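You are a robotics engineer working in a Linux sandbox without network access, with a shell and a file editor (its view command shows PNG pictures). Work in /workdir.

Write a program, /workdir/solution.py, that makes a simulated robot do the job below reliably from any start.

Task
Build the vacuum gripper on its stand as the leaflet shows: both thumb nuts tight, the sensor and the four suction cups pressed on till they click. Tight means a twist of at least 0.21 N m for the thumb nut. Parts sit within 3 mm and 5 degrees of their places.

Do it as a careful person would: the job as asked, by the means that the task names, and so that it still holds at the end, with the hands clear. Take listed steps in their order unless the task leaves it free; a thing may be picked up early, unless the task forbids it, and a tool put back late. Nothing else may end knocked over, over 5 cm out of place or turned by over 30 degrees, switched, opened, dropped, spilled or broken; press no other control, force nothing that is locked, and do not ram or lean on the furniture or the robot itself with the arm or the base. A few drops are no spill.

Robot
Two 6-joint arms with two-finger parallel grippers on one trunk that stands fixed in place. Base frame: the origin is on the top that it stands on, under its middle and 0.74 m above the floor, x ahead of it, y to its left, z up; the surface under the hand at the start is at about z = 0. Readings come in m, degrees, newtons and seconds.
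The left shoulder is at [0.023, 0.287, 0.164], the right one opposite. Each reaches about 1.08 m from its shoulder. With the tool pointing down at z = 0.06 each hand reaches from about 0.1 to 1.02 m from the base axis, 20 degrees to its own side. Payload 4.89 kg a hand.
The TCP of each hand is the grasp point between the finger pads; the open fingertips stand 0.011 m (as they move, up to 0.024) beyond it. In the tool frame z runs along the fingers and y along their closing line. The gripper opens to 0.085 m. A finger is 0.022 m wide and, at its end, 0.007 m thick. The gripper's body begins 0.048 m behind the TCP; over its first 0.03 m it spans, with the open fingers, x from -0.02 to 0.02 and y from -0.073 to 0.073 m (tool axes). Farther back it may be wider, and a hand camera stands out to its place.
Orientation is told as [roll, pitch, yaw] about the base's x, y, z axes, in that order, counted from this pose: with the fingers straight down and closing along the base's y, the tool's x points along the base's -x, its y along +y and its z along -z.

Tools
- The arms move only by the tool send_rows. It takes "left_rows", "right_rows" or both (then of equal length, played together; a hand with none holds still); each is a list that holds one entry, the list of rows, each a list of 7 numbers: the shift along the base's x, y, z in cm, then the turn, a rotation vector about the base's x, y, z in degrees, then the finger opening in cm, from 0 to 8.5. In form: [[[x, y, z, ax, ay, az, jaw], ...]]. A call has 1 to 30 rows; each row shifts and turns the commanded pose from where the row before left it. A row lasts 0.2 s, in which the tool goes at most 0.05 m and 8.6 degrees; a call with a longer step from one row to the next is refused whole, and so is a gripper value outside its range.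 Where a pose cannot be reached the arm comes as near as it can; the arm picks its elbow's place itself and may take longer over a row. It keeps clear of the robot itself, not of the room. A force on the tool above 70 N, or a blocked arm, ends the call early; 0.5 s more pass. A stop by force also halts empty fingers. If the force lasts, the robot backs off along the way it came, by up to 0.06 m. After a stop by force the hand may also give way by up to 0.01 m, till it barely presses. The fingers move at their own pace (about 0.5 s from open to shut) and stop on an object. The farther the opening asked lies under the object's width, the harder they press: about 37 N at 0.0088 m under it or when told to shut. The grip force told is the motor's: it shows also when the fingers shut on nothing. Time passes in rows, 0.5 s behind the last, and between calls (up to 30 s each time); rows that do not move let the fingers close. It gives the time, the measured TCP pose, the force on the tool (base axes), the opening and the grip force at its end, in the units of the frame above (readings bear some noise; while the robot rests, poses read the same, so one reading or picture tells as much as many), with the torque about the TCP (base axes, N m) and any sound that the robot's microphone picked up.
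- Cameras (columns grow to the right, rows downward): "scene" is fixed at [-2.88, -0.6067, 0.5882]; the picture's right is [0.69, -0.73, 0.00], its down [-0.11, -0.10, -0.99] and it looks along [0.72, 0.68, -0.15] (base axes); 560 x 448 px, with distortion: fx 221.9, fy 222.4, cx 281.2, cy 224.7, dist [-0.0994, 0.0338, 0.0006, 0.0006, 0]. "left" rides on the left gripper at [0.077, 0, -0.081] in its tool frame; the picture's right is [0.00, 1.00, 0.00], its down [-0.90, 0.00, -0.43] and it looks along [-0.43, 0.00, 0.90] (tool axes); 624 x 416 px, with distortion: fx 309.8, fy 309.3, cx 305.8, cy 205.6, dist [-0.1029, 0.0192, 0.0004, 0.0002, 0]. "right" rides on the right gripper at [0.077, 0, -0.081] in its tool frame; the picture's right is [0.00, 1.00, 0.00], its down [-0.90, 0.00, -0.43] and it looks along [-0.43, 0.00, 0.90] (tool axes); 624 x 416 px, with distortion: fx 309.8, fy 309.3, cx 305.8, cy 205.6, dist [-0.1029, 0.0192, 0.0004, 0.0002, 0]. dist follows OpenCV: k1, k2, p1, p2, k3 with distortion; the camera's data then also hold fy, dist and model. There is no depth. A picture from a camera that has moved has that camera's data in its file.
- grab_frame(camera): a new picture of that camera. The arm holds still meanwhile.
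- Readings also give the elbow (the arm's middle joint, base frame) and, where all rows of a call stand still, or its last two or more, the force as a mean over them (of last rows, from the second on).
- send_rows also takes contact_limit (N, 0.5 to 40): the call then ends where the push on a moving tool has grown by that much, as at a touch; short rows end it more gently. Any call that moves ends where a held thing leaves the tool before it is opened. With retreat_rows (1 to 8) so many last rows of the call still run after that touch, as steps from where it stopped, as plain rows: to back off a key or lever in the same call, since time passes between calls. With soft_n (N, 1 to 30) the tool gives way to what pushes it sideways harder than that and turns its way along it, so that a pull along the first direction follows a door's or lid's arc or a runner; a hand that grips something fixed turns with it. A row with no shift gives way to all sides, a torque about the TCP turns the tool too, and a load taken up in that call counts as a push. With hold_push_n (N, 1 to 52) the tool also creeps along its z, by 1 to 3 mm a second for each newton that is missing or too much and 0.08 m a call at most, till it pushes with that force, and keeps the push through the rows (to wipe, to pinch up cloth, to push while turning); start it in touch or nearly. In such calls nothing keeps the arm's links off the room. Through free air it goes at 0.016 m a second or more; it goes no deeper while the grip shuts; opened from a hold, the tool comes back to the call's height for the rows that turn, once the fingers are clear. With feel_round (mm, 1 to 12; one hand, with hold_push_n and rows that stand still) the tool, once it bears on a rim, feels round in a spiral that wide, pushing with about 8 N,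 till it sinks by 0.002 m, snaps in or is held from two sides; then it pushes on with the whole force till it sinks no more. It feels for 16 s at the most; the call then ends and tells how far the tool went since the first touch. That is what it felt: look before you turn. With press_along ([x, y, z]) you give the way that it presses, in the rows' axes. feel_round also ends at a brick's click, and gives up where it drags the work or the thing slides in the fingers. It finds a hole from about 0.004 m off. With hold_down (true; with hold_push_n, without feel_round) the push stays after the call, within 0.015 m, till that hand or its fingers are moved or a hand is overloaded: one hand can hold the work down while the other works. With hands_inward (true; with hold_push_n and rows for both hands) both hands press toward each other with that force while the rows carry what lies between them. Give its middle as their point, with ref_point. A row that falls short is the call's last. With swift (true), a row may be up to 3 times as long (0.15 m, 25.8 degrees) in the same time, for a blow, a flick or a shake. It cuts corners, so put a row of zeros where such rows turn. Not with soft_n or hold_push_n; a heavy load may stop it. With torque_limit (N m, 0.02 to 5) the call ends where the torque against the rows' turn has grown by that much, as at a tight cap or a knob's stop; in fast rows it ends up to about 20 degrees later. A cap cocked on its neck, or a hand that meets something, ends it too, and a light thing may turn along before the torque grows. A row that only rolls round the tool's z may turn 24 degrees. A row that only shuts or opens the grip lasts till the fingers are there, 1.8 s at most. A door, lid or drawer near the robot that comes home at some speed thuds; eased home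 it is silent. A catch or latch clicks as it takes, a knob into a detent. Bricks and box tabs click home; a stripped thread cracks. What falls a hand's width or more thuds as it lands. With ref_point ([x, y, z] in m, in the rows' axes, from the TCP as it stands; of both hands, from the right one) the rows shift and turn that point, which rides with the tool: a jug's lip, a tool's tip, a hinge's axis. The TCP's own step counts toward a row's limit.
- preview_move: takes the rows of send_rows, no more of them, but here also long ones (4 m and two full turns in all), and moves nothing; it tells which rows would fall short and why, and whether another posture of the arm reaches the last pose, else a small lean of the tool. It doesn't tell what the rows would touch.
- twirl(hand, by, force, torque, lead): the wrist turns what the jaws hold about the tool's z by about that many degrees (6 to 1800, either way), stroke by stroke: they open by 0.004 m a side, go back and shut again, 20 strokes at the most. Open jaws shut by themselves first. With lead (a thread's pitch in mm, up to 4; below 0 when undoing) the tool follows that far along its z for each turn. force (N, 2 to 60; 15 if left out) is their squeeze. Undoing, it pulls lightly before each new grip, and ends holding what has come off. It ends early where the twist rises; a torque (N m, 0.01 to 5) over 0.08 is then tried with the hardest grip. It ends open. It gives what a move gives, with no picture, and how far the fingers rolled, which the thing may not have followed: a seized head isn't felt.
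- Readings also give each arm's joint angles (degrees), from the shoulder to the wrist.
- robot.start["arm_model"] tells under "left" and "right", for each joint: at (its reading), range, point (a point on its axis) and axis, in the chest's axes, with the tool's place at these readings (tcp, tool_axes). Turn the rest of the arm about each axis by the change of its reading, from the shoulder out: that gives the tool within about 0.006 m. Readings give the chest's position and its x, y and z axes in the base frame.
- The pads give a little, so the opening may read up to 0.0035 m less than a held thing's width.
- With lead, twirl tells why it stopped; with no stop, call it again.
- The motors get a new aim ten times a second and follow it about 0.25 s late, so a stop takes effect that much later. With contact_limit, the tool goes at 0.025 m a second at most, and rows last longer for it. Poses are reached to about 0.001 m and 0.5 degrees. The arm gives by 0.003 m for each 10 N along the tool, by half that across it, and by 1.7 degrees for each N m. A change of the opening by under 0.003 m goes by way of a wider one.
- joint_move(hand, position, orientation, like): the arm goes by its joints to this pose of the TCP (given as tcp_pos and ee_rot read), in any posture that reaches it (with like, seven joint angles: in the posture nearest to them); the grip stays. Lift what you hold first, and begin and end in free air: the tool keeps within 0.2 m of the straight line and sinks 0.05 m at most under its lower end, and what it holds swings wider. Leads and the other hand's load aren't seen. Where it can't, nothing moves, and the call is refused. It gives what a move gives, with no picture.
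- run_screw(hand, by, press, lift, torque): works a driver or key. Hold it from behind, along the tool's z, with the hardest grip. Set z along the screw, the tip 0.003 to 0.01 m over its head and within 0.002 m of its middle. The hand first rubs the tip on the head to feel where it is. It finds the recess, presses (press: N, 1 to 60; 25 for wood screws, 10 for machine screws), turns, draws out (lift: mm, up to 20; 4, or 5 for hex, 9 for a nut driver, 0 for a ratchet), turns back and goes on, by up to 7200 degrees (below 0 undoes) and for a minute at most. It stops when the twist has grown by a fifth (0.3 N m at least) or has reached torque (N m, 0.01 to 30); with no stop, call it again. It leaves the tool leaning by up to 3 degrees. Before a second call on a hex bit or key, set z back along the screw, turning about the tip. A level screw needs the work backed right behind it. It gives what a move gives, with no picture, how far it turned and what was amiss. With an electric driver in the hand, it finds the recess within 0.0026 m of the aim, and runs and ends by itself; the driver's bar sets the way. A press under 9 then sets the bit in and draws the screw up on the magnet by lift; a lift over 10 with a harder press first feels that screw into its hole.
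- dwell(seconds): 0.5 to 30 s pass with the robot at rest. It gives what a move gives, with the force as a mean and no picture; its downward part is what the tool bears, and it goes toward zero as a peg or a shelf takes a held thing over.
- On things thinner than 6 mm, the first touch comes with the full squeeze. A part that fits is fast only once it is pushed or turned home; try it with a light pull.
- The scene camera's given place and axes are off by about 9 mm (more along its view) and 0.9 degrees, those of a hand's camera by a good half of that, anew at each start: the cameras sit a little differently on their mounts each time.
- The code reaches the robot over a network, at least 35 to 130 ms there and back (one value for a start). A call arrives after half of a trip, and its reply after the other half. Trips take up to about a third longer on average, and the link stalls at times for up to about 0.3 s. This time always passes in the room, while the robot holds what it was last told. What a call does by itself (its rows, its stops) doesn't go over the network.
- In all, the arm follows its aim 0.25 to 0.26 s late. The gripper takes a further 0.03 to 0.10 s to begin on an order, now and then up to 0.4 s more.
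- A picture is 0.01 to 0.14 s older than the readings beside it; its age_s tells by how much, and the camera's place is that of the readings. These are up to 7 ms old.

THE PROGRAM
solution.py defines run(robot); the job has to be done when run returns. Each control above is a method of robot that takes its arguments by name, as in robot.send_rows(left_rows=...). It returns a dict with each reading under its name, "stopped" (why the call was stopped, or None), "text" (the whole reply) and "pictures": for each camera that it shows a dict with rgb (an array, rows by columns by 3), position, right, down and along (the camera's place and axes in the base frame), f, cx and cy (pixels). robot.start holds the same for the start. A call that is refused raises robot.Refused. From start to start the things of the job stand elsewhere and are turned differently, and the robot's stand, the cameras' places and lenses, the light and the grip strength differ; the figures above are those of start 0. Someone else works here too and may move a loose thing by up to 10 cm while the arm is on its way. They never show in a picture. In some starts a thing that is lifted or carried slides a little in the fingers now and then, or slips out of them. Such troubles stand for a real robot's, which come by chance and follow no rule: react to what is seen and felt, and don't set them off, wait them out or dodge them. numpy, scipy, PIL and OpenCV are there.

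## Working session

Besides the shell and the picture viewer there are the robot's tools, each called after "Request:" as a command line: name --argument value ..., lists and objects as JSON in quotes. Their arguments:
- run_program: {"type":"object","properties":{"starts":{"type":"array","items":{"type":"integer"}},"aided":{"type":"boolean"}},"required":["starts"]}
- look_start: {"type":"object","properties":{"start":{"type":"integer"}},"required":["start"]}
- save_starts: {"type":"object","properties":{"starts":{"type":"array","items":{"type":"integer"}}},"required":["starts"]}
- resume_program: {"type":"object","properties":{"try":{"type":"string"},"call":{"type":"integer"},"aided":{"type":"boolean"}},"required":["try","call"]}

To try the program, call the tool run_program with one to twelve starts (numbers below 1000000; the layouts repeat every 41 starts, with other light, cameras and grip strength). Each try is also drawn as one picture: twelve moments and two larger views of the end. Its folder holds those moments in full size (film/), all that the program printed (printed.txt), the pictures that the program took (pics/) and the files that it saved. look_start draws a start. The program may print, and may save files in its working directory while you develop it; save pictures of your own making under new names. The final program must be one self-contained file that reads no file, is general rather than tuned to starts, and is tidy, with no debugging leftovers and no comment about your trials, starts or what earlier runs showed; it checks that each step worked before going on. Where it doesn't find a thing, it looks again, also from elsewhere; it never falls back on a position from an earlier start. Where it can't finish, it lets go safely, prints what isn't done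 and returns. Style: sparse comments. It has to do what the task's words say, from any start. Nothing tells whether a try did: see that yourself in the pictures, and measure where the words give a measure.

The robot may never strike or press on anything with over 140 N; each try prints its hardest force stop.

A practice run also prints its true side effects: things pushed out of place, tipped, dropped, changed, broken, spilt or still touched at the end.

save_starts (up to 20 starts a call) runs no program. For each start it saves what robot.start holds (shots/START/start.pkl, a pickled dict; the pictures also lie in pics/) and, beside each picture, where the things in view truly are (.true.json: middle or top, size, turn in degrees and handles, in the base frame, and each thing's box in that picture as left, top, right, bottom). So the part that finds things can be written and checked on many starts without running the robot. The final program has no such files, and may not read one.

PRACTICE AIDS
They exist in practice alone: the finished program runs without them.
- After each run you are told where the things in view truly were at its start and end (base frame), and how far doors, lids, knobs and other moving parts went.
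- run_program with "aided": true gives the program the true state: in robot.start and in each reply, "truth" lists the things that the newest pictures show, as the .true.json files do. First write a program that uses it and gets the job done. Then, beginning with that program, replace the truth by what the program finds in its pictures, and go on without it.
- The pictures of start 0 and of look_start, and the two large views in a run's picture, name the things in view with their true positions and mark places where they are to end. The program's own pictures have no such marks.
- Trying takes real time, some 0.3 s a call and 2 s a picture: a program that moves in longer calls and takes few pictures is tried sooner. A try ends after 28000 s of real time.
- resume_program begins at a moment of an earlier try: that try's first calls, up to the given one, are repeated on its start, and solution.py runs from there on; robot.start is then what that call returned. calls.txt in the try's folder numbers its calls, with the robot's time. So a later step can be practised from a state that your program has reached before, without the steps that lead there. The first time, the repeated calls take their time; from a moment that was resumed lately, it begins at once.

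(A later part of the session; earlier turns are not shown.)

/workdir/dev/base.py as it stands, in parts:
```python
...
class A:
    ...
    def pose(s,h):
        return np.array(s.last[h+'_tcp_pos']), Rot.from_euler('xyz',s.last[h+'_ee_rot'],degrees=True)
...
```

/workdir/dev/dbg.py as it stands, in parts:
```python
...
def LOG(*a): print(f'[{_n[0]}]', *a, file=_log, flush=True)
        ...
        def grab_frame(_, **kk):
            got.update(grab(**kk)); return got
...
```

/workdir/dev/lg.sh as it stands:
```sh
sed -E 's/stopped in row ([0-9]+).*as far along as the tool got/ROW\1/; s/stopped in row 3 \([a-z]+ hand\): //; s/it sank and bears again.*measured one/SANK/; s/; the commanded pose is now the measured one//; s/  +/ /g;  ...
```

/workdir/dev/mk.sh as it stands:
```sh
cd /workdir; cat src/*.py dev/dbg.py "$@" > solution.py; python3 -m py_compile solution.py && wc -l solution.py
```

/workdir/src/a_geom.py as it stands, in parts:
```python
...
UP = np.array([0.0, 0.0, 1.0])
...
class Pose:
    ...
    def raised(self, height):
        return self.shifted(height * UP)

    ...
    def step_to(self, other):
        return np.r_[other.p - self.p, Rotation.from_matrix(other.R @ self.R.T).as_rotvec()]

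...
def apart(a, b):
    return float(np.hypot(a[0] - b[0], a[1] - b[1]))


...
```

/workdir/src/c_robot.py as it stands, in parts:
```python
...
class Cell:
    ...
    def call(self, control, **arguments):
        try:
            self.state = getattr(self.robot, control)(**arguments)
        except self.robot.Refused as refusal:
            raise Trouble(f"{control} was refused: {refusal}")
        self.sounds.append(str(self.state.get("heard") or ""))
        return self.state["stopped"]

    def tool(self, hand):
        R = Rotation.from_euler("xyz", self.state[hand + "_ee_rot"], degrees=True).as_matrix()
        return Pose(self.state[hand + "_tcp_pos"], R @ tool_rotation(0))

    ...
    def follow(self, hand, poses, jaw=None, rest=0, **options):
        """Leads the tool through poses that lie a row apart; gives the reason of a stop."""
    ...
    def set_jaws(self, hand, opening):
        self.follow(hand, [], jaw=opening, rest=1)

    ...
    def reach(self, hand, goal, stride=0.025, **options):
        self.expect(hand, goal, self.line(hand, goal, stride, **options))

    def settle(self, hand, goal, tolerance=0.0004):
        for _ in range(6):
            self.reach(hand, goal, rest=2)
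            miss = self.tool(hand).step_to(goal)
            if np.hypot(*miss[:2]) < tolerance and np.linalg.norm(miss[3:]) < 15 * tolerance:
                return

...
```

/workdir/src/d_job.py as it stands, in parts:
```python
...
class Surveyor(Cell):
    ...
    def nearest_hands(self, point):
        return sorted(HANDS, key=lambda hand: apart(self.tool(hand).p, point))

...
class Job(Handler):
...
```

Request:
run_program --starts '[66,68,69,70,72,73,74,75,76,77,78,79]'

```text
start 66: the program ran to its end; ended at 933 s after 417 calls; force stops 0; side effects: none; picture: runs/049_start66/film.png
truly, at the start (base frame, m): gripper frame middle [0.324, 0.251, 0.017], turned 166.0 degrees; carton sensor middle [0.432, -0.047, 0.019], turned 33.0 degrees; suction cup middle [0.384, -0.316, 0.021], turned 70.0 degrees; suction cup middle [0.524, -0.27, 0.021], turned -59.0 degrees; suction cup middle [0.407, 0.033, 0.021], turned 92.0 degrees; leaflet middle [0.603, 0.117, 0.133], turned -94.0 degrees; sensor rest middle [0.4, -0.21, 0.007], turned -90.0 degrees; parts bin middle [0.675, -0.41, 0.038], turned -92.0 degrees; parts bin middle [0.675, -0.55, 0.038], turned -87.0 degrees
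truly, at the end (base frame, m): gripper frame middle [0.295, 0.051, 0.063], turned 90.0 degrees; thumb nut middle [0.295, 0.0, 0.071], turned 28.0 degrees; thumb nut middle [0.295, 0.1, 0.071], turned -29.0 degrees; carton sensor middle [0.295, 0.051, 0.081], turned -69.0 degrees; suction cup middle [0.243, -0.054, 0.089], turned 118.0 degrees; suction cup middle [0.347, -0.055, 0.089], turned -44.0 degrees; suction cup middle [0.348, 0.155, 0.089], turned 122.0 degrees; suction cup middle [0.244, 0.156, 0.089], turned 75.0 degrees; leaflet middle [0.603, 0.117, 0.133], turned -94.0 degrees; sensor rest middle [0.4, -0.213, 0.007], turned -91.0 degrees
Trying again: the sensor does not lie as it did.
Trying again: the sensor slipped out of the fingers.
Trying again: the sensor slipped out of the fingers.
Trying again: the sensor slipped out of the fingers.
The vacuum gripper is built.

start 68: the program ran to its end; ended at 746 s after 284 calls; force stops 0; side effects: none; picture: runs/049_start68/film.png
truly, at the start (base frame, m): gripper frame middle [0.285, 0.245, 0.017], turned 149.0 degrees; thumb nut middle [0.045, -0.238, 0.01], turned -112.0 degrees; thumb nut middle [0.549, -0.311, 0.01], turned 144.0 degrees; carton sensor middle [0.253, -0.159, 0.019], turned 133.0 degrees; suction cup middle [0.413, -0.158, 0.021], turned -178.0 degrees; suction cup middle [0.247, -0.31, 0.021], turned -23.0 degrees; suction cup middle [0.323, -0.168, 0.021], turned 175.0 degrees; leaflet middle [0.608, 0.079, 0.133], turned -89.0 degrees; sensor rest middle [0.4, -0.26, 0.007], turned -90.0 degrees; parts bin middle [0.675, -0.46, 0.038], turned -92.0 degrees; parts bin middle [0.675, -0.6, 0.038], turned -87.0 degrees
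truly, at the end (base frame, m): gripper frame middle [0.295, 0.0, 0.063], turned 89.0 degrees; thumb nut middle [0.295, 0.05, 0.071], turned 175.0 degrees; thumb nut middle [0.295, -0.05, 0.071], turned -152.0 degrees; carton sensor middle [0.295, 0.0, 0.081], turned 150.0 degrees; suction cup middle [0.348, 0.105, 0.089], turned -150.0 degrees; suction cup middle [0.346, -0.105, 0.089], turned -135.0 degrees; suction cup middle [0.244, 0.106, 0.089], turned -7.0 degrees; suction cup middle [0.242, -0.104, 0.089], turned 176.0 degrees; leaflet middle [0.608, 0.079, 0.133], turned -89.0 degrees; sensor rest middle [0.4, -0.26, 0.007], turned -90.0 degrees
The vacuum gripper is built.

start 69: the program ran to its end; ended at 1048 s after 448 calls; force stops 0; side effects: none; picture: runs/049_start69/film.png
truly, at the start (base frame, m): gripper frame middle [0.291, 0.425, 0.017], turned -102.0 degrees; thumb nut middle [0.3, -0.117, 0.01], turned 100.0 degrees; carton sensor middle [0.402, -0.357, 0.019], turned -22.0 degrees; suction cup middle [0.383, -0.025, 0.021], turned -10.0 degrees; suction cup middle [0.452, -0.257, 0.021], turned 47.0 degrees; suction cup middle [0.278, -0.013, 0.021], turned -171.0 degrees; suction cup middle [0.532, -0.125, 0.021], turned 74.0 degrees; leaflet middle [0.649, 0.136, 0.133], turned -93.0 degrees; sensor rest middle [0.4, -0.11, 0.007], turned -90.0 degrees; parts bin middle [0.675, -0.31, 0.038], turned -92.0 degrees
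truly, at the end (base frame, m): gripper frame middle [0.294, 0.151, 0.063], turned -90.0 degrees; thumb nut middle [0.295, 0.1, 0.071], turned 124.0 degrees; thumb nut middle [0.295, 0.2, 0.071], turned 138.0 degrees; carton sensor middle [0.294, 0.151, 0.081], turned 50.0 degrees; suction cup middle [0.243, 0.256, 0.089], turned -138.0 degrees; suction cup middle [0.346, 0.046, 0.089], turned 60.0 degrees; suction cup middle [0.242, 0.046, 0.089], turned 160.0 degrees; suction cup middle [0.347, 0.256, 0.089], turned 90.0 degrees; leaflet middle [0.649, 0.136, 0.133], turned -93.0 degrees; sensor rest middle [0.4, -0.11, 0.007], turned -90.0 degrees
Trying again: the frame slipped out of the fingers.
Trying again: the nut slipped out of the fingers.
Trying again: the nut slipped out of the fingers.
The vacuum gripper is built.

start 70: the program ran to its end; ended at 801 s after 321 calls; force stops 0; side effects: none; picture: runs/049_start70/film.png
truly, at the start (base frame, m): gripper frame middle [0.198, 0.118, 0.017], turned 52.0 degrees; thumb nut middle [0.373, -0.552, 0.01], turned -96.0 degrees; thumb nut middle [0.404, -0.2, 0.01], turned -42.0 degrees; carton sensor middle [0.193, -0.48, 0.019], turned 143.0 degrees; suction cup middle [0.378, 0.063, 0.021], turned 73.0 degrees; suction cup middle [0.492, -0.226, 0.021], turned -144.0 degrees; suction cup middle [0.399, -0.476, 0.021], turned 146.0 degrees; leaflet middle [0.654, -0.016, 0.133], turned -89.0 degrees; sensor rest middle [0.4, -0.36, 0.007], turned -90.0 degrees
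truly, at the end (base frame, m): gripper frame middle [0.295, -0.1, 0.063], turned 90.0 degrees; thumb nut middle [0.295, -0.05, 0.071], turned 25.0 degrees; thumb nut middle [0.295, -0.15, 0.071], turned -38.0 degrees; carton sensor middle [0.295, -0.1, 0.081], turned -153.0 degrees; suction cup middle [0.242, 0.005, 0.089], turned 47.0 degrees; suction cup middle [0.346, 0.005, 0.089], turned -115.0 degrees; suction cup middle [0.243, -0.205, 0.089], turned 139.0 degrees; suction cup middle [0.347, -0.205, 0.089], turned -169.0 degrees; sensor rest middle [0.4, -0.36, 0.007], turned -90.0 degrees; leaflet middle [0.654, -0.016, 0.133], turned -89.0 degrees
The vacuum gripper is built.

start 72: the program ran to its end; ended at 776 s after 284 calls; force stops 0; side effects: none; picture: runs/049_start72/film.png
truly, at the start (base frame, m): gripper frame middle [0.288, 0.412, 0.017], turned -126.0 degrees; thumb nut middle [0.483, -0.095, 0.01], turned 63.0 degrees; suction cup middle [0.442, 0.072, 0.021], turned -123.0 degrees; leaflet middle [0.633, 0.202, 0.133], turned -97.0 degrees; sensor rest middle [0.4, -0.11, 0.007], turned -90.0 degrees; parts bin middle [0.675, -0.31, 0.038], turned -92.0 degrees
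truly, at the end (base frame, m): gripper frame middle [0.295, 0.151, 0.063], turned -90.0 degrees; thumb nut middle [0.295, 0.1, 0.071], turned 56.0 degrees; thumb nut middle [0.295, 0.2, 0.071], turned 102.0 degrees; carton sensor middle [0.295, 0.151, 0.081], turned 80.0 degrees; suction cup middle [0.347, 0.045, 0.089], turned 2.0 degrees; suction cup middle [0.244, 0.256, 0.089], turned -175.0 degrees; suction cup middle [0.243, 0.046, 0.089], turned 40.0 degrees; suction cup middle [0.348, 0.255, 0.089], turned -103.0 degrees; leaflet middle [0.633, 0.202, 0.133], turned -97.0 degrees; sensor rest middle [0.4, -0.11, 0.007], turned -90.0 degrees
The vacuum gripper is built.

start 73: the program ran to its end; ended at 798 s after 305 calls; force stops 0; side effects: none; picture: runs/049_start73/film.png
truly, at the start (base frame, m): gripper frame middle [0.368, 0.48, 0.017], turned -148.0 degrees; suction cup middle [0.487, 0.111, 0.021], turned 94.0 degrees; suction cup middle [0.368, -0.281, 0.021], turned 26.0 degrees; suction cup middle [0.429, 0.197, 0.021], turned -177.0 degrees; leaflet middle [0.644, 0.095, 0.133], turned -90.0 degrees; sensor rest middle [0.4, -0.16, 0.007], turned -90.0 degrees; parts bin middle [0.675, -0.36, 0.038], turned -92.0 degrees
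truly, at the end (base frame, m): gripper frame middle [0.295, 0.099, 0.063], turned 90.0 degrees; thumb nut middle [0.295, 0.15, 0.071], turned -37.0 degrees; thumb nut middle [0.295, 0.05, 0.071], turned -90.0 degrees; carton sensor middle [0.295, 0.099, 0.081], turned -6.0 degrees; suction cup middle [0.243, -0.005, 0.089], turned -48.0 degrees; suction cup middle [0.348, 0.204, 0.089], turned 93.0 degrees; suction cup middle [0.244, 0.205, 0.089], turned 100.0 degrees; suction cup middle [0.347, -0.006, 0.089], turned 152.0 degrees; leaflet middle [0.644, 0.095, 0.133], turned -90.0 degrees; sensor rest middle [0.4, -0.16, 0.007], turned -90.0 degrees
The vacuum gripper is built.

start 74: the program ran to its end; ended at 850 s after 350 calls; force stops 0; side effects: none; picture: runs/049_start74/film.png
truly, at the start (base frame, m): gripper frame middle [0.085, 0.212, 0.017], turned 167.0 degrees; leaflet middle [0.513, -0.044, 0.133], turned -84.0 degrees; parts bin middle [0.625, -0.46, 0.038], turned -92.0 degrees; parts bin middle [0.625, -0.6, 0.038], turned -87.0 degrees
truly, at the end (base frame, m): gripper frame middle [0.246, 0.0, 0.063], turned -90.0 degrees; thumb nut middle [0.245, 0.05, 0.071], turned 21.0 degrees; thumb nut middle [0.245, -0.05, 0.071], turned -176.0 degrees; carton sensor middle [0.246, 0.0, 0.081], turned -47.0 degrees; suction cup middle [0.298, 0.105, 0.089], turned -61.0 degrees; suction cup middle [0.298, -0.105, 0.089], turned 88.0 degrees; suction cup middle [0.194, -0.105, 0.089], turned -34.0 degrees; suction cup middle [0.194, 0.105, 0.089], turned 115.0 degrees; leaflet middle [0.513, -0.044, 0.133], turned -84.0 degrees; sensor rest middle [0.35, -0.26, 0.007], turned -90.0 degrees
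Trying again: the frame slipped out of the fingers.
Trying again: the nut slipped out of the fingers.
The vacuum gripper is built.

start 75: the program ran to its end; ended at 819 s after 313 calls; force stops 0; side effects: none; picture: runs/049_start75/film.png
truly, at the start (base frame, m): gripper frame middle [0.337, 0.487, 0.017], turned 74.0 degrees; thumb nut middle [0.423, -0.223, 0.01], turned 64.0 degrees; carton sensor middle [0.399, 0.094, 0.019], turned 62.0 degrees; suction cup middle [0.493, -0.093, 0.021], turned -106.0 degrees; suction cup middle [0.277, 0.308, 0.021], turned 176.0 degrees; suction cup middle [0.366, 0.006, 0.021], turned -22.0 degrees; leaflet middle [0.613, 0.223, 0.133], turned -95.0 degrees; sensor rest middle [0.4, -0.11, 0.007], turned -90.0 degrees
truly, at the end (base frame, m): gripper frame middle [0.295, 0.151, 0.063], turned -90.0 degrees; thumb nut middle [0.295, 0.1, 0.071], turned -148.0 degrees; thumb nut middle [0.295, 0.2, 0.071], turned 110.0 degrees; carton sensor middle [0.295, 0.151, 0.081], turned 1.0 degrees; suction cup middle [0.347, 0.256, 0.089], turned -140.0 degrees; suction cup middle [0.243, 0.256, 0.089], turned 165.0 degrees; suction cup middle [0.347, 0.046, 0.089], turned -95.0 degrees; suction cup middle [0.243, 0.046, 0.089], turned -15.0 degrees; leaflet middle [0.613, 0.223, 0.133], turned -95.0 degrees; sensor rest middle [0.4, -0.11, 0.007], turned -90.0 degrees
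The vacuum gripper is built.

start 76: the program ran to its end; ended at 796 s after 301 calls; force stops 0; side effects: none; picture: runs/049_start76/film.png
truly, at the start (base frame, m): gripper frame middle [0.281, 0.349, 0.017], turned 136.0 degrees; thumb nut middle [0.36, -0.451, 0.01], turned -129.0 degrees; thumb nut middle [0.204, -0.285, 0.01], turned -131.0 degrees; carton sensor middle [0.269, -0.39, 0.019], turned -171.0 degrees; suction cup middle [0.242, -0.155, 0.021], turned -55.0 degrees; suction cup middle [0.428, 0.059, 0.021], turned 131.0 degrees; suction cup middle [0.416, -0.028, 0.021], turned 5.0 degrees; sensor rest middle [0.4, -0.26, 0.007], turned -90.0 degrees; leaflet middle [0.643, -0.021, 0.133], turned -89.0 degrees; parts bin middle [0.675, -0.46, 0.038], turned -92.0 degrees
truly, at the end (base frame, m): gripper frame middle [0.295, -0.001, 0.063], turned -90.0 degrees; thumb nut middle [0.295, -0.05, 0.071], turned -30.0 degrees; thumb nut middle [0.295, 0.05, 0.071], turned -159.0 degrees; carton sensor middle [0.295, -0.001, 0.081], turned -171.0 degrees; suction cup middle [0.243, 0.104, 0.089], turned -22.0 degrees; suction cup middle [0.244, -0.106, 0.089], turned -54.0 degrees; suction cup middle [0.347, 0.104, 0.089], turned 147.0 degrees; suction cup middle [0.348, -0.106, 0.089], turned -9.0 degrees; sensor rest middle [0.4, -0.26, 0.007], turned -90.0 degrees; leaflet middle [0.643, -0.021, 0.133], turned -89.0 degrees
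The vacuum gripper is built.

start 77: the program ran to its end; ended at 838 s after 311 calls; force stops 0; side effects: none; picture: runs/049_start77/film.png
truly, at the start (base frame, m): gripper frame middle [0.268, 0.308, 0.017], turned 33.0 degrees; thumb nut middle [0.261, -0.111, 0.01], turned 110.0 degrees; thumb nut middle [0.271, -0.261, 0.01], turned -53.0 degrees; carton sensor middle [-0.015, -0.195, 0.019], turned -40.0 degrees; suction cup middle [0.417, -0.107, 0.021], turned -56.0 degrees; suction cup middle [0.364, 0.112, 0.021], turned 180.0 degrees; suction cup middle [0.244, -0.322, 0.021], turned -86.0 degrees; leaflet middle [0.612, 0.067, 0.133], turned -88.0 degrees; sensor rest middle [0.35, -0.21, 0.007], turned -90.0 degrees
truly, at the end (base frame, m): gripper frame middle [0.245, 0.05, 0.063], turned 90.0 degrees; thumb nut middle [0.245, 0.0, 0.071], turned 87.0 degrees; thumb nut middle [0.245, 0.1, 0.071], turned -93.0 degrees; carton sensor middle [0.245, 0.05, 0.081], turned -9.0 degrees; suction cup middle [0.194, 0.155, 0.089], turned 120.0 degrees; suction cup middle [0.193, -0.055, 0.089], turned -41.0 degrees; suction cup middle [0.297, -0.055, 0.089], turned 164.0 degrees; suction cup middle [0.298, 0.155, 0.089], turned -39.0 degrees; sensor rest middle [0.35, -0.21, 0.007], turned -90.0 degrees; leaflet middle [0.612, 0.067, 0.133], turned -88.0 degrees; parts bin middle [0.625, -0.55, 0.038], turned -87.0 degrees
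The vacuum gripper is built.

start 78: the program ran to its end; ended at 767 s after 285 calls; force stops 0; side effects: none; picture: runs/049_start78/film.png
truly, at the start (base frame, m): gripper frame middle [0.258, 0.338, 0.017], turned 67.0 degrees; thumb nut middle [0.29, -0.224, 0.01], turned 149.0 degrees; thumb nut middle [0.46, -0.092, 0.01], turned 133.0 degrees; carton sensor middle [0.292, -0.032, 0.019], turned -69.0 degrees; suction cup middle [0.304, -0.334, 0.021], turned -4.0 degrees; suction cup middle [0.43, -0.262, 0.021], turned -116.0 degrees; suction cup middle [0.455, 0.047, 0.021], turned 93.0 degrees; leaflet middle [0.646, 0.208, 0.133], turned -88.0 degrees; sensor rest middle [0.4, -0.16, 0.007], turned -90.0 degrees; parts bin middle [0.675, -0.36, 0.038], turned -92.0 degrees
truly, at the end (base frame, m): gripper frame middle [0.295, 0.101, 0.063], turned 90.0 degrees; thumb nut middle [0.295, 0.15, 0.071], turned -161.0 degrees; thumb nut middle [0.295, 0.05, 0.071], turned 170.0 degrees; carton sensor middle [0.295, 0.101, 0.081], turned -64.0 degrees; suction cup middle [0.243, 0.206, 0.089], turned 86.0 degrees; suction cup middle [0.347, -0.004, 0.089], turned -101.0 degrees; suction cup middle [0.243, -0.004, 0.089], turned 77.0 degrees; suction cup middle [0.347, 0.206, 0.089], turned 108.0 degrees; leaflet middle [0.646, 0.208, 0.133], turned -88.0 degrees; sensor rest middle [0.4, -0.16, 0.007], turned -90.0 degrees
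The vacuum gripper is built.

start 79: the program ran to its end; ended at 1135 s after 524 calls; force stops 0; side effects: none; picture: runs/049_start79/film.png
truly, at the start (base frame, m): gripper frame middle [0.36, 0.263, 0.017], turned 16.0 degrees; thumb nut middle [0.331, -0.323, 0.01], turned -108.0 degrees; carton sensor middle [0.073, -0.174, 0.019], turned 146.0 degrees; suction cup middle [0.455, -0.125, 0.021], turned 40.0 degrees; suction cup middle [0.459, 0.045, 0.021], turned -30.0 degrees; leaflet middle [0.621, 0.025, 0.133], turned -86.0 degrees; sensor rest middle [0.4, -0.26, 0.007], turned -90.0 degrees; parts bin middle [0.675, -0.46, 0.038], turned -92.0 degrees
truly, at the end (base frame, m): gripper frame middle [0.294, 0.001, 0.063], turned -90.0 degrees; thumb nut middle [0.295, -0.05, 0.071], turned -41.0 degrees; thumb nut middle [0.295, 0.05, 0.071], turned 65.0 degrees; carton sensor middle [0.294, 0.001, 0.081], turned 137.0 degrees; suction cup middle [0.346, -0.104, 0.089], turned -33.0 degrees; suction cup middle [0.242, -0.104, 0.089], turned 43.0 degrees; suction cup middle [0.346, 0.106, 0.089], turned -15.0 degrees; suction cup middle [0.242, 0.106, 0.089], turned -34.0 degrees; leaflet middle [0.621, 0.025, 0.133], turned -86.0 degrees; sensor rest middle [0.4, -0.26, 0.007], turned -90.0 degrees
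Trying again: the nut does not lie as it did.
Trying again: the fingers did not close on the nut.
Trying again: the nut slipped out of the fingers.
Trying again: the nut slipped out of the fingers.
Trying again: the nut slipped out of the fingers.
Trying again: the cup slipped out of the fingers.
The vacuum gripper is built.
```

```bash
cd /workdir; ls -t dev | head -12; for s in 54 56 57 60; do echo == $s; W=220 sh dev/lg.sh runs/046_start$s/log.txt | grep -i -v "STEP\|picked\|grip \|examine\|flat\|truth" | head -70; done; diff <(tail -60 runs/046_start54/solution.py) /dev/null | cut -c3- | tail -45
```

```text
x_nut.py
dbg.py
t34.py
x_tight.py
x_tw.py
t33.py
t32.py
plan.py
t30.py
mock.py
t31.py
x_probe.py
== 54
[80] over [0. -0. 0. -0. 0.1 0. ] [0.0, -0.6, -4.7] ROW30 ['']
[104] over [-0.7 0.1 8. -0.2 0.1 -0. ] [0.0, 0.2, -0.2] ROW6 ['']
[105] over [-0.7 -0. 7.8 0.6 0.1 0.6] [0.5, 0.1, -1.0] SANK ['']
[106] twirl None 1090.0 0.0443
[106] over [-0.1 -0.4 3.6 -1.5 -2.4 168.8] [0.0, -0.4, 0.1] None ['']
[107] twirl the twist at the wrist rose to the torque asked for 1031.0 0.0443
[107] over [0. -0.7 0.2 0.8 0.6 -132.6] [0.2, 0.2, 0.4] the twist at the wrist rose to the torque asked for ['']
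[109] TT before [(0.071, -178.0)]
[117] ! None stopped in row 2 (right hand): the torque grew by the amount asked
[119] TT 0.22 m0 -0.03 m1 -0.24 hand -0.5 stopped in row 2 (right hand): the torque grew by the amount asked; the commanded pose is [(0.071, -178.0)]
[129] ! None stopped in row 2 (right hand): the torque grew by the amount asked
[131] TT 0.3 m0 -0.04 m1 -0.1 hand -1.0 stopped in row 2 (right hand): the torque grew by the amount asked; the commanded pose is [(0.071, -178.0)]
[141] ! None the torque grew by the amount asked
[143] TT 0.45 m0 0.0 m1 -0.08 hand -3.6 the torque grew by the amount asked; the commanded pose is [(0.071, -179.0)]
[155] TT 0.6 m0 -0.07 m1 0.24 hand -39.5 [(0.071, 179.0)]
[178] over [-0.7 -0.6 7.4 -0. 0.1 0.3] [-2.2, -1.7, -0.2] ROW6 ['']
[179] over [-0.7 -0.7 6.9 0.9 0.1 -0.1] [-1.4, -0.6, -0.3] SANK ['']
[180] twirl None 1080.0 0.0442
[180] over [-0.2 1.9 3.9 0.8 -2.5 178.9] [0.3, 0.0, 0.1] None ['']
[181] twirl None 900.0 0.0442
[181] over [-0.1 1.8 2.7 0.9 -2.3 178.6] [0.2, -0.2, -1.0] None ['']
[182] twirl the twist at the wrist rose to the torque asked for 184.0 0.0442
[182] over [-0.2 1.6 2.5 -0.5 0.4 -26.5] [-0.5, 0.0, -0.3] the twist at the wrist rose to the torque asked for ['']
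[184] TT before [(0.071, 171.0)]
[192] ! None stopped in row 2 (right hand): the torque grew by the amount asked
[194] TT 0.22 m0 0.07 m1 0.01 hand -0.4 stopped in row 2 (right hand): the torque grew by the amount asked; the commanded pose is [(0.071, 171.0)]
[204] ! None the torque grew by the amount asked
[206] TT 0.3 m0 0.18 m1 -0.02 hand -0.9 the torque grew by the amount asked; the commanded pose is [(0.071, 170.0)]
[214] ! None the torque grew by the amount asked
[216] TT 0.45 m0 0.02 m1 -0.02 hand -0.7 the torque grew by the amount asked; the commanded pose is [(0.071, 170.0)]
[228] TT 0.6 m0 0.09 m1 0.27 hand -39.5 [(0.071, 169.0)]
== 56
[77] put cup 0 0 [0.192 -0.086 0. ] 0.1 ROW23
[98] over [-0. 0.5 3.5 -0.1 -0.1 -0.1] [0.5, -0.6, -5.3] ROW28 ['']
[122] over [-0. -0.2 7.6 0.2 0.1 0.1] [-0.2, 0.4, 0.9] ROW7 ['']
[123] over [-0. -0.6 7.5 1. -0. -0.4] [0.2, 0.3, 0.8] SANK ['']
[124] twirl None 1090.0 0.0442
[124] over [-0.1 0.8 4.6 -1.3 -1.1 169. ] [-0.5, -0.5, 0.8] None ['']
[125] twirl None 900.0 0.0442
[125] over [-0.2 0.6 1.3 -1.5 -1.2 168.5] [-0.8, 0.5, -0.4] None ['']
[126] twirl the twist at the wrist rose to the torque asked for 184.0 0.0442
[126] over [0. 0.9 0.4 -0.5 -0.1 -29.2] [-0.9, 0.0, 0.2] the twist at the wrist rose to the torque asked for ['']
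[128] TT before [(0.071, -106.0)]
[136] ! None stopped in row 2 (right hand): the torque grew by the amount asked
[138] TT 0.22 m0 -0.1 m1 -0.24 hand -0.8 stopped in row 2 (right hand): the torque grew by the amount asked; the commanded pose is [(0.071, -106.0)]
[148] ! None stopped in row 2 (right hand): the torque grew by the amount asked
[150] TT 0.3 m0 -0.05 m1 -0.25 hand -1.1 stopped in row 2 (right hand): the torque grew by the amount asked; the commanded pose is [(0.071, -106.0)]
[155] ! None stopped in row 4 (right hand): the torque grew by the amount asked
[157] TT 0.45 m0 -0.08 m1 0.05 hand -4.6 stopped in row 4 (right hand): the torque grew by the amount asked; the commanded pose is [(0.071, -108.0)]
[167] ! None stopped in row 4 (right hand): the torque grew by the amount asked
[169] TT 0.6 m0 -0.21 m1 -0.16 hand -5.3 stopped in row 4 (right hand): the torque grew by the amount asked; the commanded pose is [(0.071, -108.0)]
[191] over [0. 0.1 7.9 -0. 0.4 0.3] [-0.4, 0.4, 0.1] ROW8 ['']
[192] over [-0.1 -0.3 7.7 1. 0.1 -0.1] [0.4, -0.3, 0.0] SANK ['']
[193] twirl None 1090.0 0.0445
[193] over [-0.3 -0.8 2.8 -2. -2.2 168.4] [0.4, 0.1, 0.0] None ['']
[194] twirl None 1080.0 0.0445
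[194] over [-0.4 0.3 -0.3 -1.7 -2.1 167.9] [-0.5, -0.2, 0.3] None ['']
[195] twirl the twist at the wrist rose to the torque asked for 2.0 0.0445
[195] over [-0.2 0. 0. -0.1 -0.1 -22.6] [-0.5, 0.6, -0.1] the twist at the wrist rose to the torque asked for ['']
[197] TT before [(0.071, -98.0)]
[205] ! None stopped in row 2 (right hand): the torque grew by the amount asked
[207] TT 0.22 m0 0.08 m1 -0.32 hand -0.9 stopped in row 2 (right hand): the torque grew by the amount asked; the commanded pose is [(0.071, -98.0)]
[214] ! None the torque grew by the amount asked
[216] TT 0.3 m0 -0.1 m1 -0.17 hand -2.4 the torque grew by the amount asked; the commanded pose is [(0.071, -100.0)]
[223] ! None the torque grew by the amount asked
[225] TT 0.45 m0 -0.02 m1 -0.19 hand -3.0 the torque grew by the amount asked; the commanded pose is [(0.071, -100.0)]
[231] ! None stopped in row 6 (right hand): the torque grew by the amount asked
[233] TT 0.6 m0 -0.17 m1 -0.23 hand -8.3 stopped in row 6 (right hand): the torque grew by the amount asked; the commanded pose is [(0.071, -104.0)]
== 57
[86] over [-0.2 -0. -0. -0.1 0. -0.1] [-0.4, -0.7, -4.9] ROW3 ['']
[107] over [-0.1 0.7 8. -0.1 -0.2 -0.2] [-0.4, 0.4, 0.4] ROW6 ['']
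[108] over [-0.2 1. 7.7 -0.8 -0.5 -0.4] [-0.4, -0.4, 1.1] SANK ['']
[109] twirl None 1110.0 0.0443
[109] over [-0.1 -1.2 2.6 -1.2 2.2 148.6] [-0.2, 0.2, 0.1] None ['']
[110] twirl the twist at the wrist rose to the torque asked for 1031.0 0.0443
[110] over [0.2 -2. -0.8 1.4 -2. -147.3] [-0.5, 0.2, -0.1] the twist at the wrist rose to the torque asked for ['']
[112] TT before [(0.071, -14.0)]
[118] ! None stopped in row 2 (right hand): the torque grew by the amount asked
[120] TT 0.22 m0 -0.06 m1 -0.19 hand -0.9 stopped in row 2 (right hand): the torque grew by the amount asked; the commanded pose is [(0.071, -14.0)]
[129] ! None the torque grew by the amount asked
[131] TT 0.3 m0 0.0 m1 -0.17 hand -1.7 the torque grew by the amount asked; the commanded pose is [(0.071, -14.0)]
[141] ! None the torque grew by the amount asked
[143] TT 0.45 m0 0.0 m1 0.0 hand -2.5 the torque grew by the amount asked; the commanded pose is [(0.071, -14.0)]
[155] TT 0.6 m0 -0.04 m1 0.3 hand -39.2 [(0.071, -15.0)]
[176] over [-0.2 -0.4 7.5 0. -0. 0.1] [-0.3, 0.2, 0.4] ROW6 ['']
[177] over [-0.1 -0.4 6.1 0.1 -0.1 -0.5] [-0.2, -0.2, -0.3] SANK ['']
[178] twirl None 1010.0 0.0441
[178] over [0.2 0.7 3.8 0.5 -0.1 -109.8] [-0.1, 0.4, 0.1] None ['']
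[179] twirl None 1080.0 0.0441
[179] over [-0.4 0.9 0.4 0.9 0.2 -110.5] [0.4, 0.4, -0.2] None ['']
[180] twirl the twist at the wrist rose to the torque asked for 86.0 0.0441
[180] over [-0.1 0.9 -0.4 0.1 0. 20.1] [0.5, 0.3, 0.0] the twist at the wrist rose to the torque asked for ['']
[182] TT before [(0.071, 65.0)]
[192] ! None stopped in row 2 (left hand): the torque grew by the amount asked
[194] TT 0.22 m0 -0.04 m1 -0.13 hand -0.7 stopped in row 2 (left hand): the torque grew by the amount asked; the commanded pose is n [(0.071, 65.0)]
[204] ! None the torque grew by the amount asked
[206] TT 0.3 m0 -0.01 m1 -0.06 hand -1.2 the torque grew by the amount asked; the commanded pose is n [(0.071, 65.0)]
[218] TT 0.45 m0 0.12 m1 0.25 hand -39.7 [(0.071, 64.0)]
[226] TT 0.6 m0 0.12 m1 0.31 hand -39.4 [(0.071, 63.0)]
== 60
[84] over [-0.4 -0.7 -0. 0.1 0. 0.3] [-0.6, -1.1, -5.4] ROW3 ['']
[107] over [-0.2 -0.5 7.7 0.2 -0.3 0.1] [0.6, -0.2, 0.3] ROW6 ['']
[108] over [-0.2 -0.1 7.5 -0.8 -0.2 -0.4] [-0.5, -0.6, 0.9] SANK ['']
[109] twirl None 990.0 0.044
[109] over [0.1 0. 4.9 0.5 -1.4 -89.5] [-0.5, 0.9, -0.7] None ['']
[110] twirl None 1080.0 0.044
[110] over [0.2 0. 2.4 0.5 -0.5 -89.9] [0.2, 0.1, 1.0] None ['']
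[111] twirl the twist at the wrist rose to the torque asked for 228.0 0.044
[111] over [-0.9 -2.2 1. 0.2 0.8 153.8] [-0.6, -0.4, 0.0] the twist at the wrist rose to the torque asked for ['']
[113] TT before [(0.071, -130.0)]
[121] ! None stopped in row 2 (left hand): the torque grew by the amount asked
[123] TT 0.22 m0 0.05 m1 -0.1 hand -0.5 stopped in row 2 (left hand): the torque grew by the amount asked; the commanded pose is n [(0.071, -130.0)]
[128] ! None stopped in row 2 (left hand): the torque grew by the amount asked
[130] TT 0.3 m0 -0.02 m1 -0.01 hand -0.5 stopped in row 2 (left hand): the torque grew by the amount asked; the commanded pose is n [(0.071, -130.0)]
[142] TT 0.45 m0 0.03 m1 0.22 hand -39.5 [(0.071, -131.0)]
[150] TT 0.6 m0 -0.01 m1 0.22 hand -39.6 [(0.071, -131.0)]
[173] over [-0.2 0.1 7.6 0.2 -0. -0.2] [0.8, 0.4, -0.3] ROW6 ['']
[174] over [-0.2 -0.2 7.4 0.9 -0. -0.7] [0.3, 1.4, -0.5] SANK ['']
[175] twirl None 1000.0 0.0445
[175] over [0.7 -0.3 4.2 0.4 1.3 -99.5] [0.4, 0.6, -0.2] None ['']
[176] twirl None 980.0 0.0445
[176] over [-0.2 -0.4 1.1 -1.3 -1.5 178.5] [0.0, -0.5, -0.3] None ['']
[177] twirl the wrist has no room to roll 0.0 0.0288
[178] twirl the wrist has no room to roll 0.0 0.0288
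[179] TROUBLE the nut did not come tight on the frame
[637] TROUBLE no loose nut is in sight
[776] NO WAY right [-0.0076 0.3004 0.171 ] -55.0
[776] CRASH Traceback (most recent call last):
 File "solution.py", line 1881, in run
 try: _run(robot)
 ~~~~^^^^^^^
 File "solution.py", line 1807, in run
 ~~~~~~~~~~~^^^^^^^^^^^^^^^
 File "solution.py", line 1774, in attempt
 File "solution.py", line 1908, in screw_nut
 _sn(self, x)
 ~~~^^^^^^^^^
 File "solution.py", line 1684, in screw_nut
 hand, goal = self.bring("nut", seat, STUD_TOP - DISC_TOP - BAR_TOP)
 ~~~~~~~~~~^^^^^^^^^^^^^^^^^^^^^^^^^^^^^^^^^^^^^^^^^^^^
 File "solution.py", line 1627, in bring
 hand = self.fetch(kind, seat)
 File "solution.py", line 1586, in fetch
 self.search(kind)
 ~~~~~~~~~~~^^^^^^
 File "solution.py", line 1314, in search
 ~~~~~~~~~~~~^^^^^^^^^^^^^^^^^^^^^^^^^^^^^^^^^^^^^^^^^^
 ~~~~^^^^^^^^^^^^^^^^^^^^^^^^^^^
FileNotFoundError: [Errno 2] No such file or directory: 'v776.pkl'

def examine(self, kind, point, former=None):
    r = _examine(self, kind, point, former)
    T = pickle.load(open(f'v{_n[0]:03d}.pkl', 'rb'))['truth'] or [] if r[0] else []
    LOG('   truth', [(t['centre'], t['tilt'], t['yaw']) for t in T if kind in t['name'] and 'rest' not in t['name'] and apart(t['centre'], point) < 0.2])
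    return r
Job.examine = examine

_go = Cell.go
def go(self, stance, *a, **k):
    r = _go(self, stance, *a, **k)
    if not r: LOG('  NO WAY', stance.hand, stance.pose.p, np.degrees(stance.park[0]))
    return r
Cell.go = go
_gd = Cell.gets_down
def gets_down(self, stance):
    r = _gd(self, stance); _n[0] += 1
    cl = self.clearances(stance.hand, self.arms[stance.hand].solve(stance.pose), gripper_balls(self.jaws[stance.hand]), [TABLE])[2][0]
    if not r or cl < 0: LOG('  TIGHT', r, stance.hand, stance.pose.p, round(1e3 * cl), np.degrees(stance.park[0]))
    return r
Cell.gets_down = gets_down

_sn = Job.screw_nut
def screw_nut(self, x):
    _sn(self, x)
    nut = self.things[-1]
    hand = self.nearest_hands(nut.pose.p)[0]
    def yaw():
        T = self.robot.grab_frame(camera=hand)['truth']
        return [(t['centre'][2], t['yaw']) for t in T if 'nut' in t['name'] and apart(t['centre'], nut.pose.p) < 0.01]
    top = self.tool(hand)
    goal = Pose(nut.pose.p + 0.029 * UP, top.R)
    LOG('TT before', yaw())
    for limit in (0.22, 0.3, 0.45, 0.6):
        self.settle(hand, goal.raised(0.03)); self.reach(hand, goal, 0.004, contact_limit=6)
        self.set_jaws(hand, 0); self.follow(hand, [], rest=3)
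        m0 = self.state[hand + '_moment'][2]
        t = self.tool(hand)
        st = self.follow(hand, [t.stepped(np.array([0, 0, 0, 0, 0, -np.radians(2.0 * (i + 1))])) for i in range(20)], torque_limit=limit)
        a, m1 = np.degrees(t.step_to(self.tool(hand))[5]), self.state[hand + '_moment'][2]
        self.set_jaws(hand, 0.05); self.reach(hand, goal.raised(0.08), rest=1)
        LOG('TT', limit, 'm0', m0, 'm1', m1, 'hand', round(a, 1), (st or '')[:90], yaw())
    self.reach(hand, top)
Job.screw_nut = screw_nut
_steps = Job.steps
Job.steps = lambda self: _steps(self)[:4]
```

View /workdir/runs/049_start79/film.png

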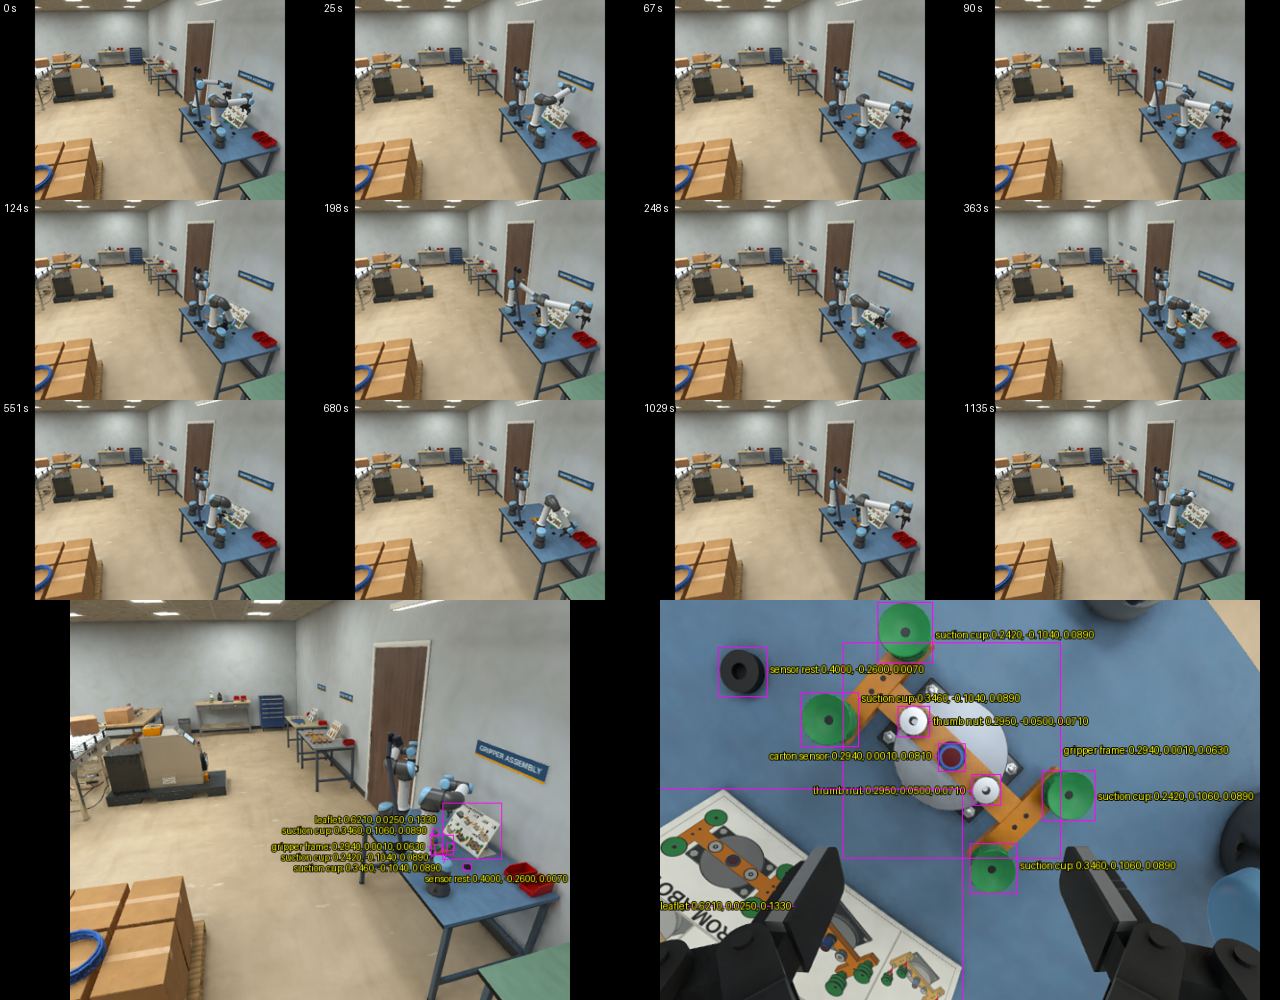

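```bash
cd /workdir; cat > dev/x_curve.py <<'E'

def nut_yaw(self, hand, p):
    T = self.robot.grab_frame(camera=hand)['truth']
    return [t['yaw'] for t in T if 'nut' in t['name'] and apart(t['centre'], p) < 0.01]
_tw = Job.twirl
def twirl(self, hand, goal, roll, sign):
    r = _tw(self, hand, goal, roll, sign)
    LOG('TT after twirl', nut_yaw(self, hand, goal.p), 'grip', self.state[hand + '_finger_force'], 'm', self.state[hand + '_moment'])
    return r
Job.twirl = twirl
_sn = Job.screw_nut
def screw_nut(self, x):
    _sn(self, x)
    nut = self.things[-1]
    hand = self.nearest_hands(nut.pose.p)[0]
    top = self.tool(hand)
    goal = Pose(nut.pose.p + 0.027 * UP, top.R)
    LOG('TT after last turn', nut_yaw(self, hand, nut.pose.p))
    for step, count in ((-0.3, 16), (0.7, 24)):
        self.settle(hand, goal.raised(0.03)); self.reach(hand, goal, 0.004, rest=3, contact_limit=6)
        zero = self.state[hand + '_moment'][2]
        self.set_jaws(hand, 0); self.follow(hand, [], rest=3)
        t, out = self.tool(hand), []
        for i in range(count + 1):
            out.append((round(float(np.degrees(t.step_to(self.tool(hand))[5])), 1), self.state[hand + '_moment'][2], *(nut_yaw(self, hand, nut.pose.p) if i % 2 == 0 else [])))
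            self.call('send_rows', **{hand + '_rows': [[[0, 0, 0, 0, 0, step, 0]]]})
        LOG('TT curve', step, 'zero', zero, ' '.join('/'.join(map(str, o)) for o in out))
        self.set_jaws(hand, 0.05); self.reach(hand, goal.raised(0.08), rest=1)
        LOG('TT then', nut_yaw(self, hand, nut.pose.p))
    self.reach(hand, top)
Job.screw_nut = screw_nut
_steps = Job.steps
Job.steps = lambda self: _steps(self)[:4]
E
sh dev/mk.sh dev/x_curve.py
```

```text
1957 solution.py
```

Request:
run_program --starts '[54,56,57,60,68,72]' --aided true

```text
start 54: the program ran to its end; ended at 671 s after 330 calls; force stops 0; side effects: none; picture: runs/050_start54/film.png
truly, at the start (base frame, m): gripper frame middle [0.338, 0.562, 0.017], turned 127.0 degrees; thumb nut middle [0.131, -0.039, 0.01], turned -136.0 degrees; thumb nut middle [0.08, -0.097, 0.01], turned 180.0 degrees; carton sensor middle [0.192, 0.244, 0.019], turned 64.0 degrees; suction cup middle [0.086, -0.243, 0.021], turned -101.0 degrees; suction cup middle [0.073, 0.164, 0.021], turned -54.0 degrees; suction cup middle [0.343, -0.167, 0.021], turned 72.0 degrees; suction cup middle [0.177, -0.164, 0.021], turned 114.0 degrees; leaflet middle [0.612, 0.276, 0.133], turned -80.0 degrees; sensor rest middle [0.4, -0.06, 0.007], turned -90.0 degrees; parts bin middle [0.675, -0.26, 0.038], turned -92.0 degrees; parts bin middle [0.675, -0.4, 0.038], turned -87.0 degrees
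truly, at the end (base frame, m): gripper frame middle [0.296, 0.199, 0.063], turned -90.0 degrees; thumb nut middle [0.295, 0.25, 0.072], turned -174.0 degrees; thumb nut middle [0.295, 0.15, 0.072], turned -162.0 degrees; carton sensor middle [0.192, 0.244, 0.019], turned 64.0 degrees; suction cup middle [0.086, -0.243, 0.021], turned -101.0 degrees; suction cup middle [0.073, 0.164, 0.021], turned -54.0 degrees; suction cup middle [0.343, -0.167, 0.021], turned 72.0 degrees; suction cup middle [0.177, -0.164, 0.021], turned 114.0 degrees; leaflet middle [0.612, 0.276, 0.133], turned -80.0 degrees; sensor rest middle [0.4, -0.06, 0.007], turned -90.0 degrees
The vacuum gripper is built.

start 56: the program ran to its end; ended at 688 s after 344 calls; force stops 0; side effects: none; picture: runs/050_start56/film.png
truly, at the start (base frame, m): gripper frame middle [0.332, 0.356, 0.017], turned -139.0 degrees; thumb nut middle [0.322, -0.067, 0.01], turned -91.0 degrees; thumb nut middle [0.292, -0.213, 0.01], turned -157.0 degrees; carton sensor middle [0.393, 0.085, 0.019], turned -92.0 degrees; suction cup middle [0.224, -0.322, 0.021], turned 50.0 degrees; suction cup middle [0.418, -0.295, 0.021], turned -135.0 degrees; suction cup middle [0.399, -0.056, 0.021], turned -87.0 degrees; suction cup middle [0.247, -0.053, 0.021], turned -136.0 degrees; leaflet middle [0.621, 0.044, 0.133], turned -80.0 degrees; sensor rest middle [0.4, -0.16, 0.007], turned -90.0 degrees; parts bin middle [0.675, -0.36, 0.038], turned -92.0 degrees; parts bin middle [0.675, -0.5, 0.038], turned -87.0 degrees
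truly, at the end (base frame, m): gripper frame middle [0.295, 0.099, 0.063], turned 90.0 degrees; thumb nut middle [0.295, 0.15, 0.071], turned -91.0 degrees; thumb nut middle [0.295, 0.05, 0.071], turned -95.0 degrees; carton sensor middle [0.393, 0.085, 0.019], turned -92.0 degrees; suction cup middle [0.224, -0.322, 0.021], turned 50.0 degrees; suction cup middle [0.418, -0.295, 0.021], turned -135.0 degrees; suction cup middle [0.399, -0.056, 0.021], turned -87.0 degrees; suction cup middle [0.193, -0.086, 0.021], turned -133.0 degrees; leaflet middle [0.621, 0.044, 0.133], turned -80.0 degrees; sensor rest middle [0.4, -0.16, 0.007], turned -90.0 degrees
The vacuum gripper is built.

start 57: the program ran to its end; ended at 751 s after 366 calls; force stops 0; side effects: none; picture: runs/050_start57/film.png
truly, at the start (base frame, m): gripper frame middle [0.136, 0.174, 0.017], turned 2.0 degrees; thumb nut middle [0.235, -0.283, 0.01], turned 123.0 degrees; thumb nut middle [0.429, -0.197, 0.01], turned -52.0 degrees; carton sensor middle [0.488, -0.286, 0.019], turned 126.0 degrees; suction cup middle [0.267, -0.468, 0.021], turned 14.0 degrees; suction cup middle [0.232, -0.588, 0.021], turned -61.0 degrees; suction cup middle [0.388, -0.468, 0.021], turned -180.0 degrees; leaflet middle [0.608, 0.006, 0.133], turned -100.0 degrees
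truly, at the end (base frame, m): gripper frame middle [0.295, -0.101, 0.063], turned 90.0 degrees; thumb nut middle [0.295, -0.05, 0.071], turned 105.0 degrees; thumb nut middle [0.295, -0.15, 0.071], turned -1.0 degrees; carton sensor middle [0.488, -0.286, 0.019], turned 126.0 degrees; suction cup middle [0.166, -0.134, 0.021], turned 167.0 degrees; suction cup middle [0.388, -0.468, 0.021], turned -180.0 degrees; leaflet middle [0.608, 0.006, 0.133], turned -100.0 degrees
Trying again: the nut slipped out of the fingers.
The vacuum gripper is built.

start 60: the program ran to its end; ended at 774 s after 327 calls; force stops 0; side effects: none; picture: runs/050_start60/film.png
truly, at the start (base frame, m): gripper frame middle [0.405, 0.376, 0.017], turned 98.0 degrees; thumb nut middle [0.371, -0.015, 0.01], turned -62.0 degrees; suction cup middle [0.386, -0.183, 0.021], turned 23.0 degrees; suction cup middle [0.144, -0.142, 0.021], turned 11.0 degrees; suction cup middle [0.409, 0.125, 0.021], turned 135.0 degrees; leaflet middle [0.646, 0.213, 0.133], turned -87.0 degrees; sensor rest middle [0.4, -0.11, 0.007], turned -90.0 degrees; parts bin middle [0.675, -0.31, 0.038], turned -92.0 degrees; parts bin middle [0.675, -0.45, 0.038], turned -87.0 degrees
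truly, at the end (base frame, m): gripper frame middle [0.296, 0.15, 0.063], turned -90.0 degrees; thumb nut middle [0.295, 0.2, 0.071], turned -121.0 degrees; thumb nut middle [0.295, 0.1, 0.071], turned -120.0 degrees; carton sensor middle [0.342, -0.088, 0.019], turned 120.0 degrees; suction cup middle [0.386, -0.183, 0.021], turned 23.0 degrees; suction cup middle [0.215, -0.276, 0.021], turned 159.0 degrees; suction cup middle [0.144, -0.142, 0.021], turned 11.0 degrees; suction cup middle [0.409, 0.125, 0.021], turned 135.0 degrees; leaflet middle [0.646, 0.213, 0.133], turned -87.0 degrees; sensor rest middle [0.4, -0.11, 0.007], turned -90.0 degrees
The vacuum gripper is built.

start 68: the program ran to its end; ended at 664 s after 320 calls; force stops 0; side effects: none; picture: runs/050_start68/film.png
truly, at the start (base frame, m): gripper frame middle [0.285, 0.245, 0.017], turned 149.0 degrees; thumb nut middle [0.045, -0.238, 0.01], turned -112.0 degrees; thumb nut middle [0.549, -0.311, 0.01], turned 144.0 degrees; carton sensor middle [0.253, -0.159, 0.019], turned 133.0 degrees; suction cup middle [0.413, -0.158, 0.021], turned -178.0 degrees; suction cup middle [0.247, -0.31, 0.021], turned -23.0 degrees; suction cup middle [0.323, -0.168, 0.021], turned 175.0 degrees; leaflet middle [0.608, 0.079, 0.133], turned -89.0 degrees; sensor rest middle [0.4, -0.26, 0.007], turned -90.0 degrees; parts bin middle [0.675, -0.46, 0.038], turned -92.0 degrees; parts bin middle [0.675, -0.6, 0.038], turned -87.0 degrees
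truly, at the end (base frame, m): gripper frame middle [0.296, 0.001, 0.063], turned 90.0 degrees; thumb nut middle [0.295, 0.05, 0.072], turned -169.0 degrees; thumb nut middle [0.295, -0.05, 0.072], turned -135.0 degrees; carton sensor middle [0.253, -0.159, 0.019], turned 133.0 degrees; suction cup middle [0.413, -0.158, 0.021], turned -178.0 degrees; suction cup middle [0.181, -0.013, 0.021], turned -105.0 degrees; suction cup middle [0.247, -0.31, 0.021], turned -23.0 degrees; suction cup middle [0.323, -0.168, 0.021], turned 175.0 degrees; leaflet middle [0.608, 0.079, 0.133], turned -89.0 degrees; sensor rest middle [0.4, -0.26, 0.007], turned -90.0 degrees
The vacuum gripper is built.

start 72: the program ran to its end; ended at 683 s after 330 calls; force stops 0; side effects: none; picture: runs/050_start72/film.png
truly, at the start (base frame, m): gripper frame middle [0.288, 0.412, 0.017], turned -126.0 degrees; thumb nut middle [0.483, -0.095, 0.01], turned 63.0 degrees; suction cup middle [0.442, 0.072, 0.021], turned -123.0 degrees; leaflet middle [0.633, 0.202, 0.133], turned -97.0 degrees; sensor rest middle [0.4, -0.11, 0.007], turned -90.0 degrees; parts bin middle [0.675, -0.31, 0.038], turned -92.0 degrees
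truly, at the end (base frame, m): gripper frame middle [0.295, 0.15, 0.063], turned -90.0 degrees; thumb nut middle [0.295, 0.1, 0.071], turned 61.0 degrees; thumb nut middle [0.295, 0.2, 0.072], turned 123.0 degrees; carton sensor middle [0.094, 0.099, 0.019], turned 65.0 degrees; suction cup middle [0.213, -0.018, 0.021], turned 18.0 degrees; suction cup middle [0.315, -0.304, 0.021], turned -115.0 degrees; suction cup middle [0.293, -0.045, 0.021], turned 24.0 degrees; suction cup middle [0.442, 0.072, 0.021], turned -123.0 degrees; leaflet middle [0.633, 0.202, 0.133], turned -97.0 degrees; sensor rest middle [0.4, -0.11, 0.007], turned -90.0 degrees
The vacuum gripper is built.
```

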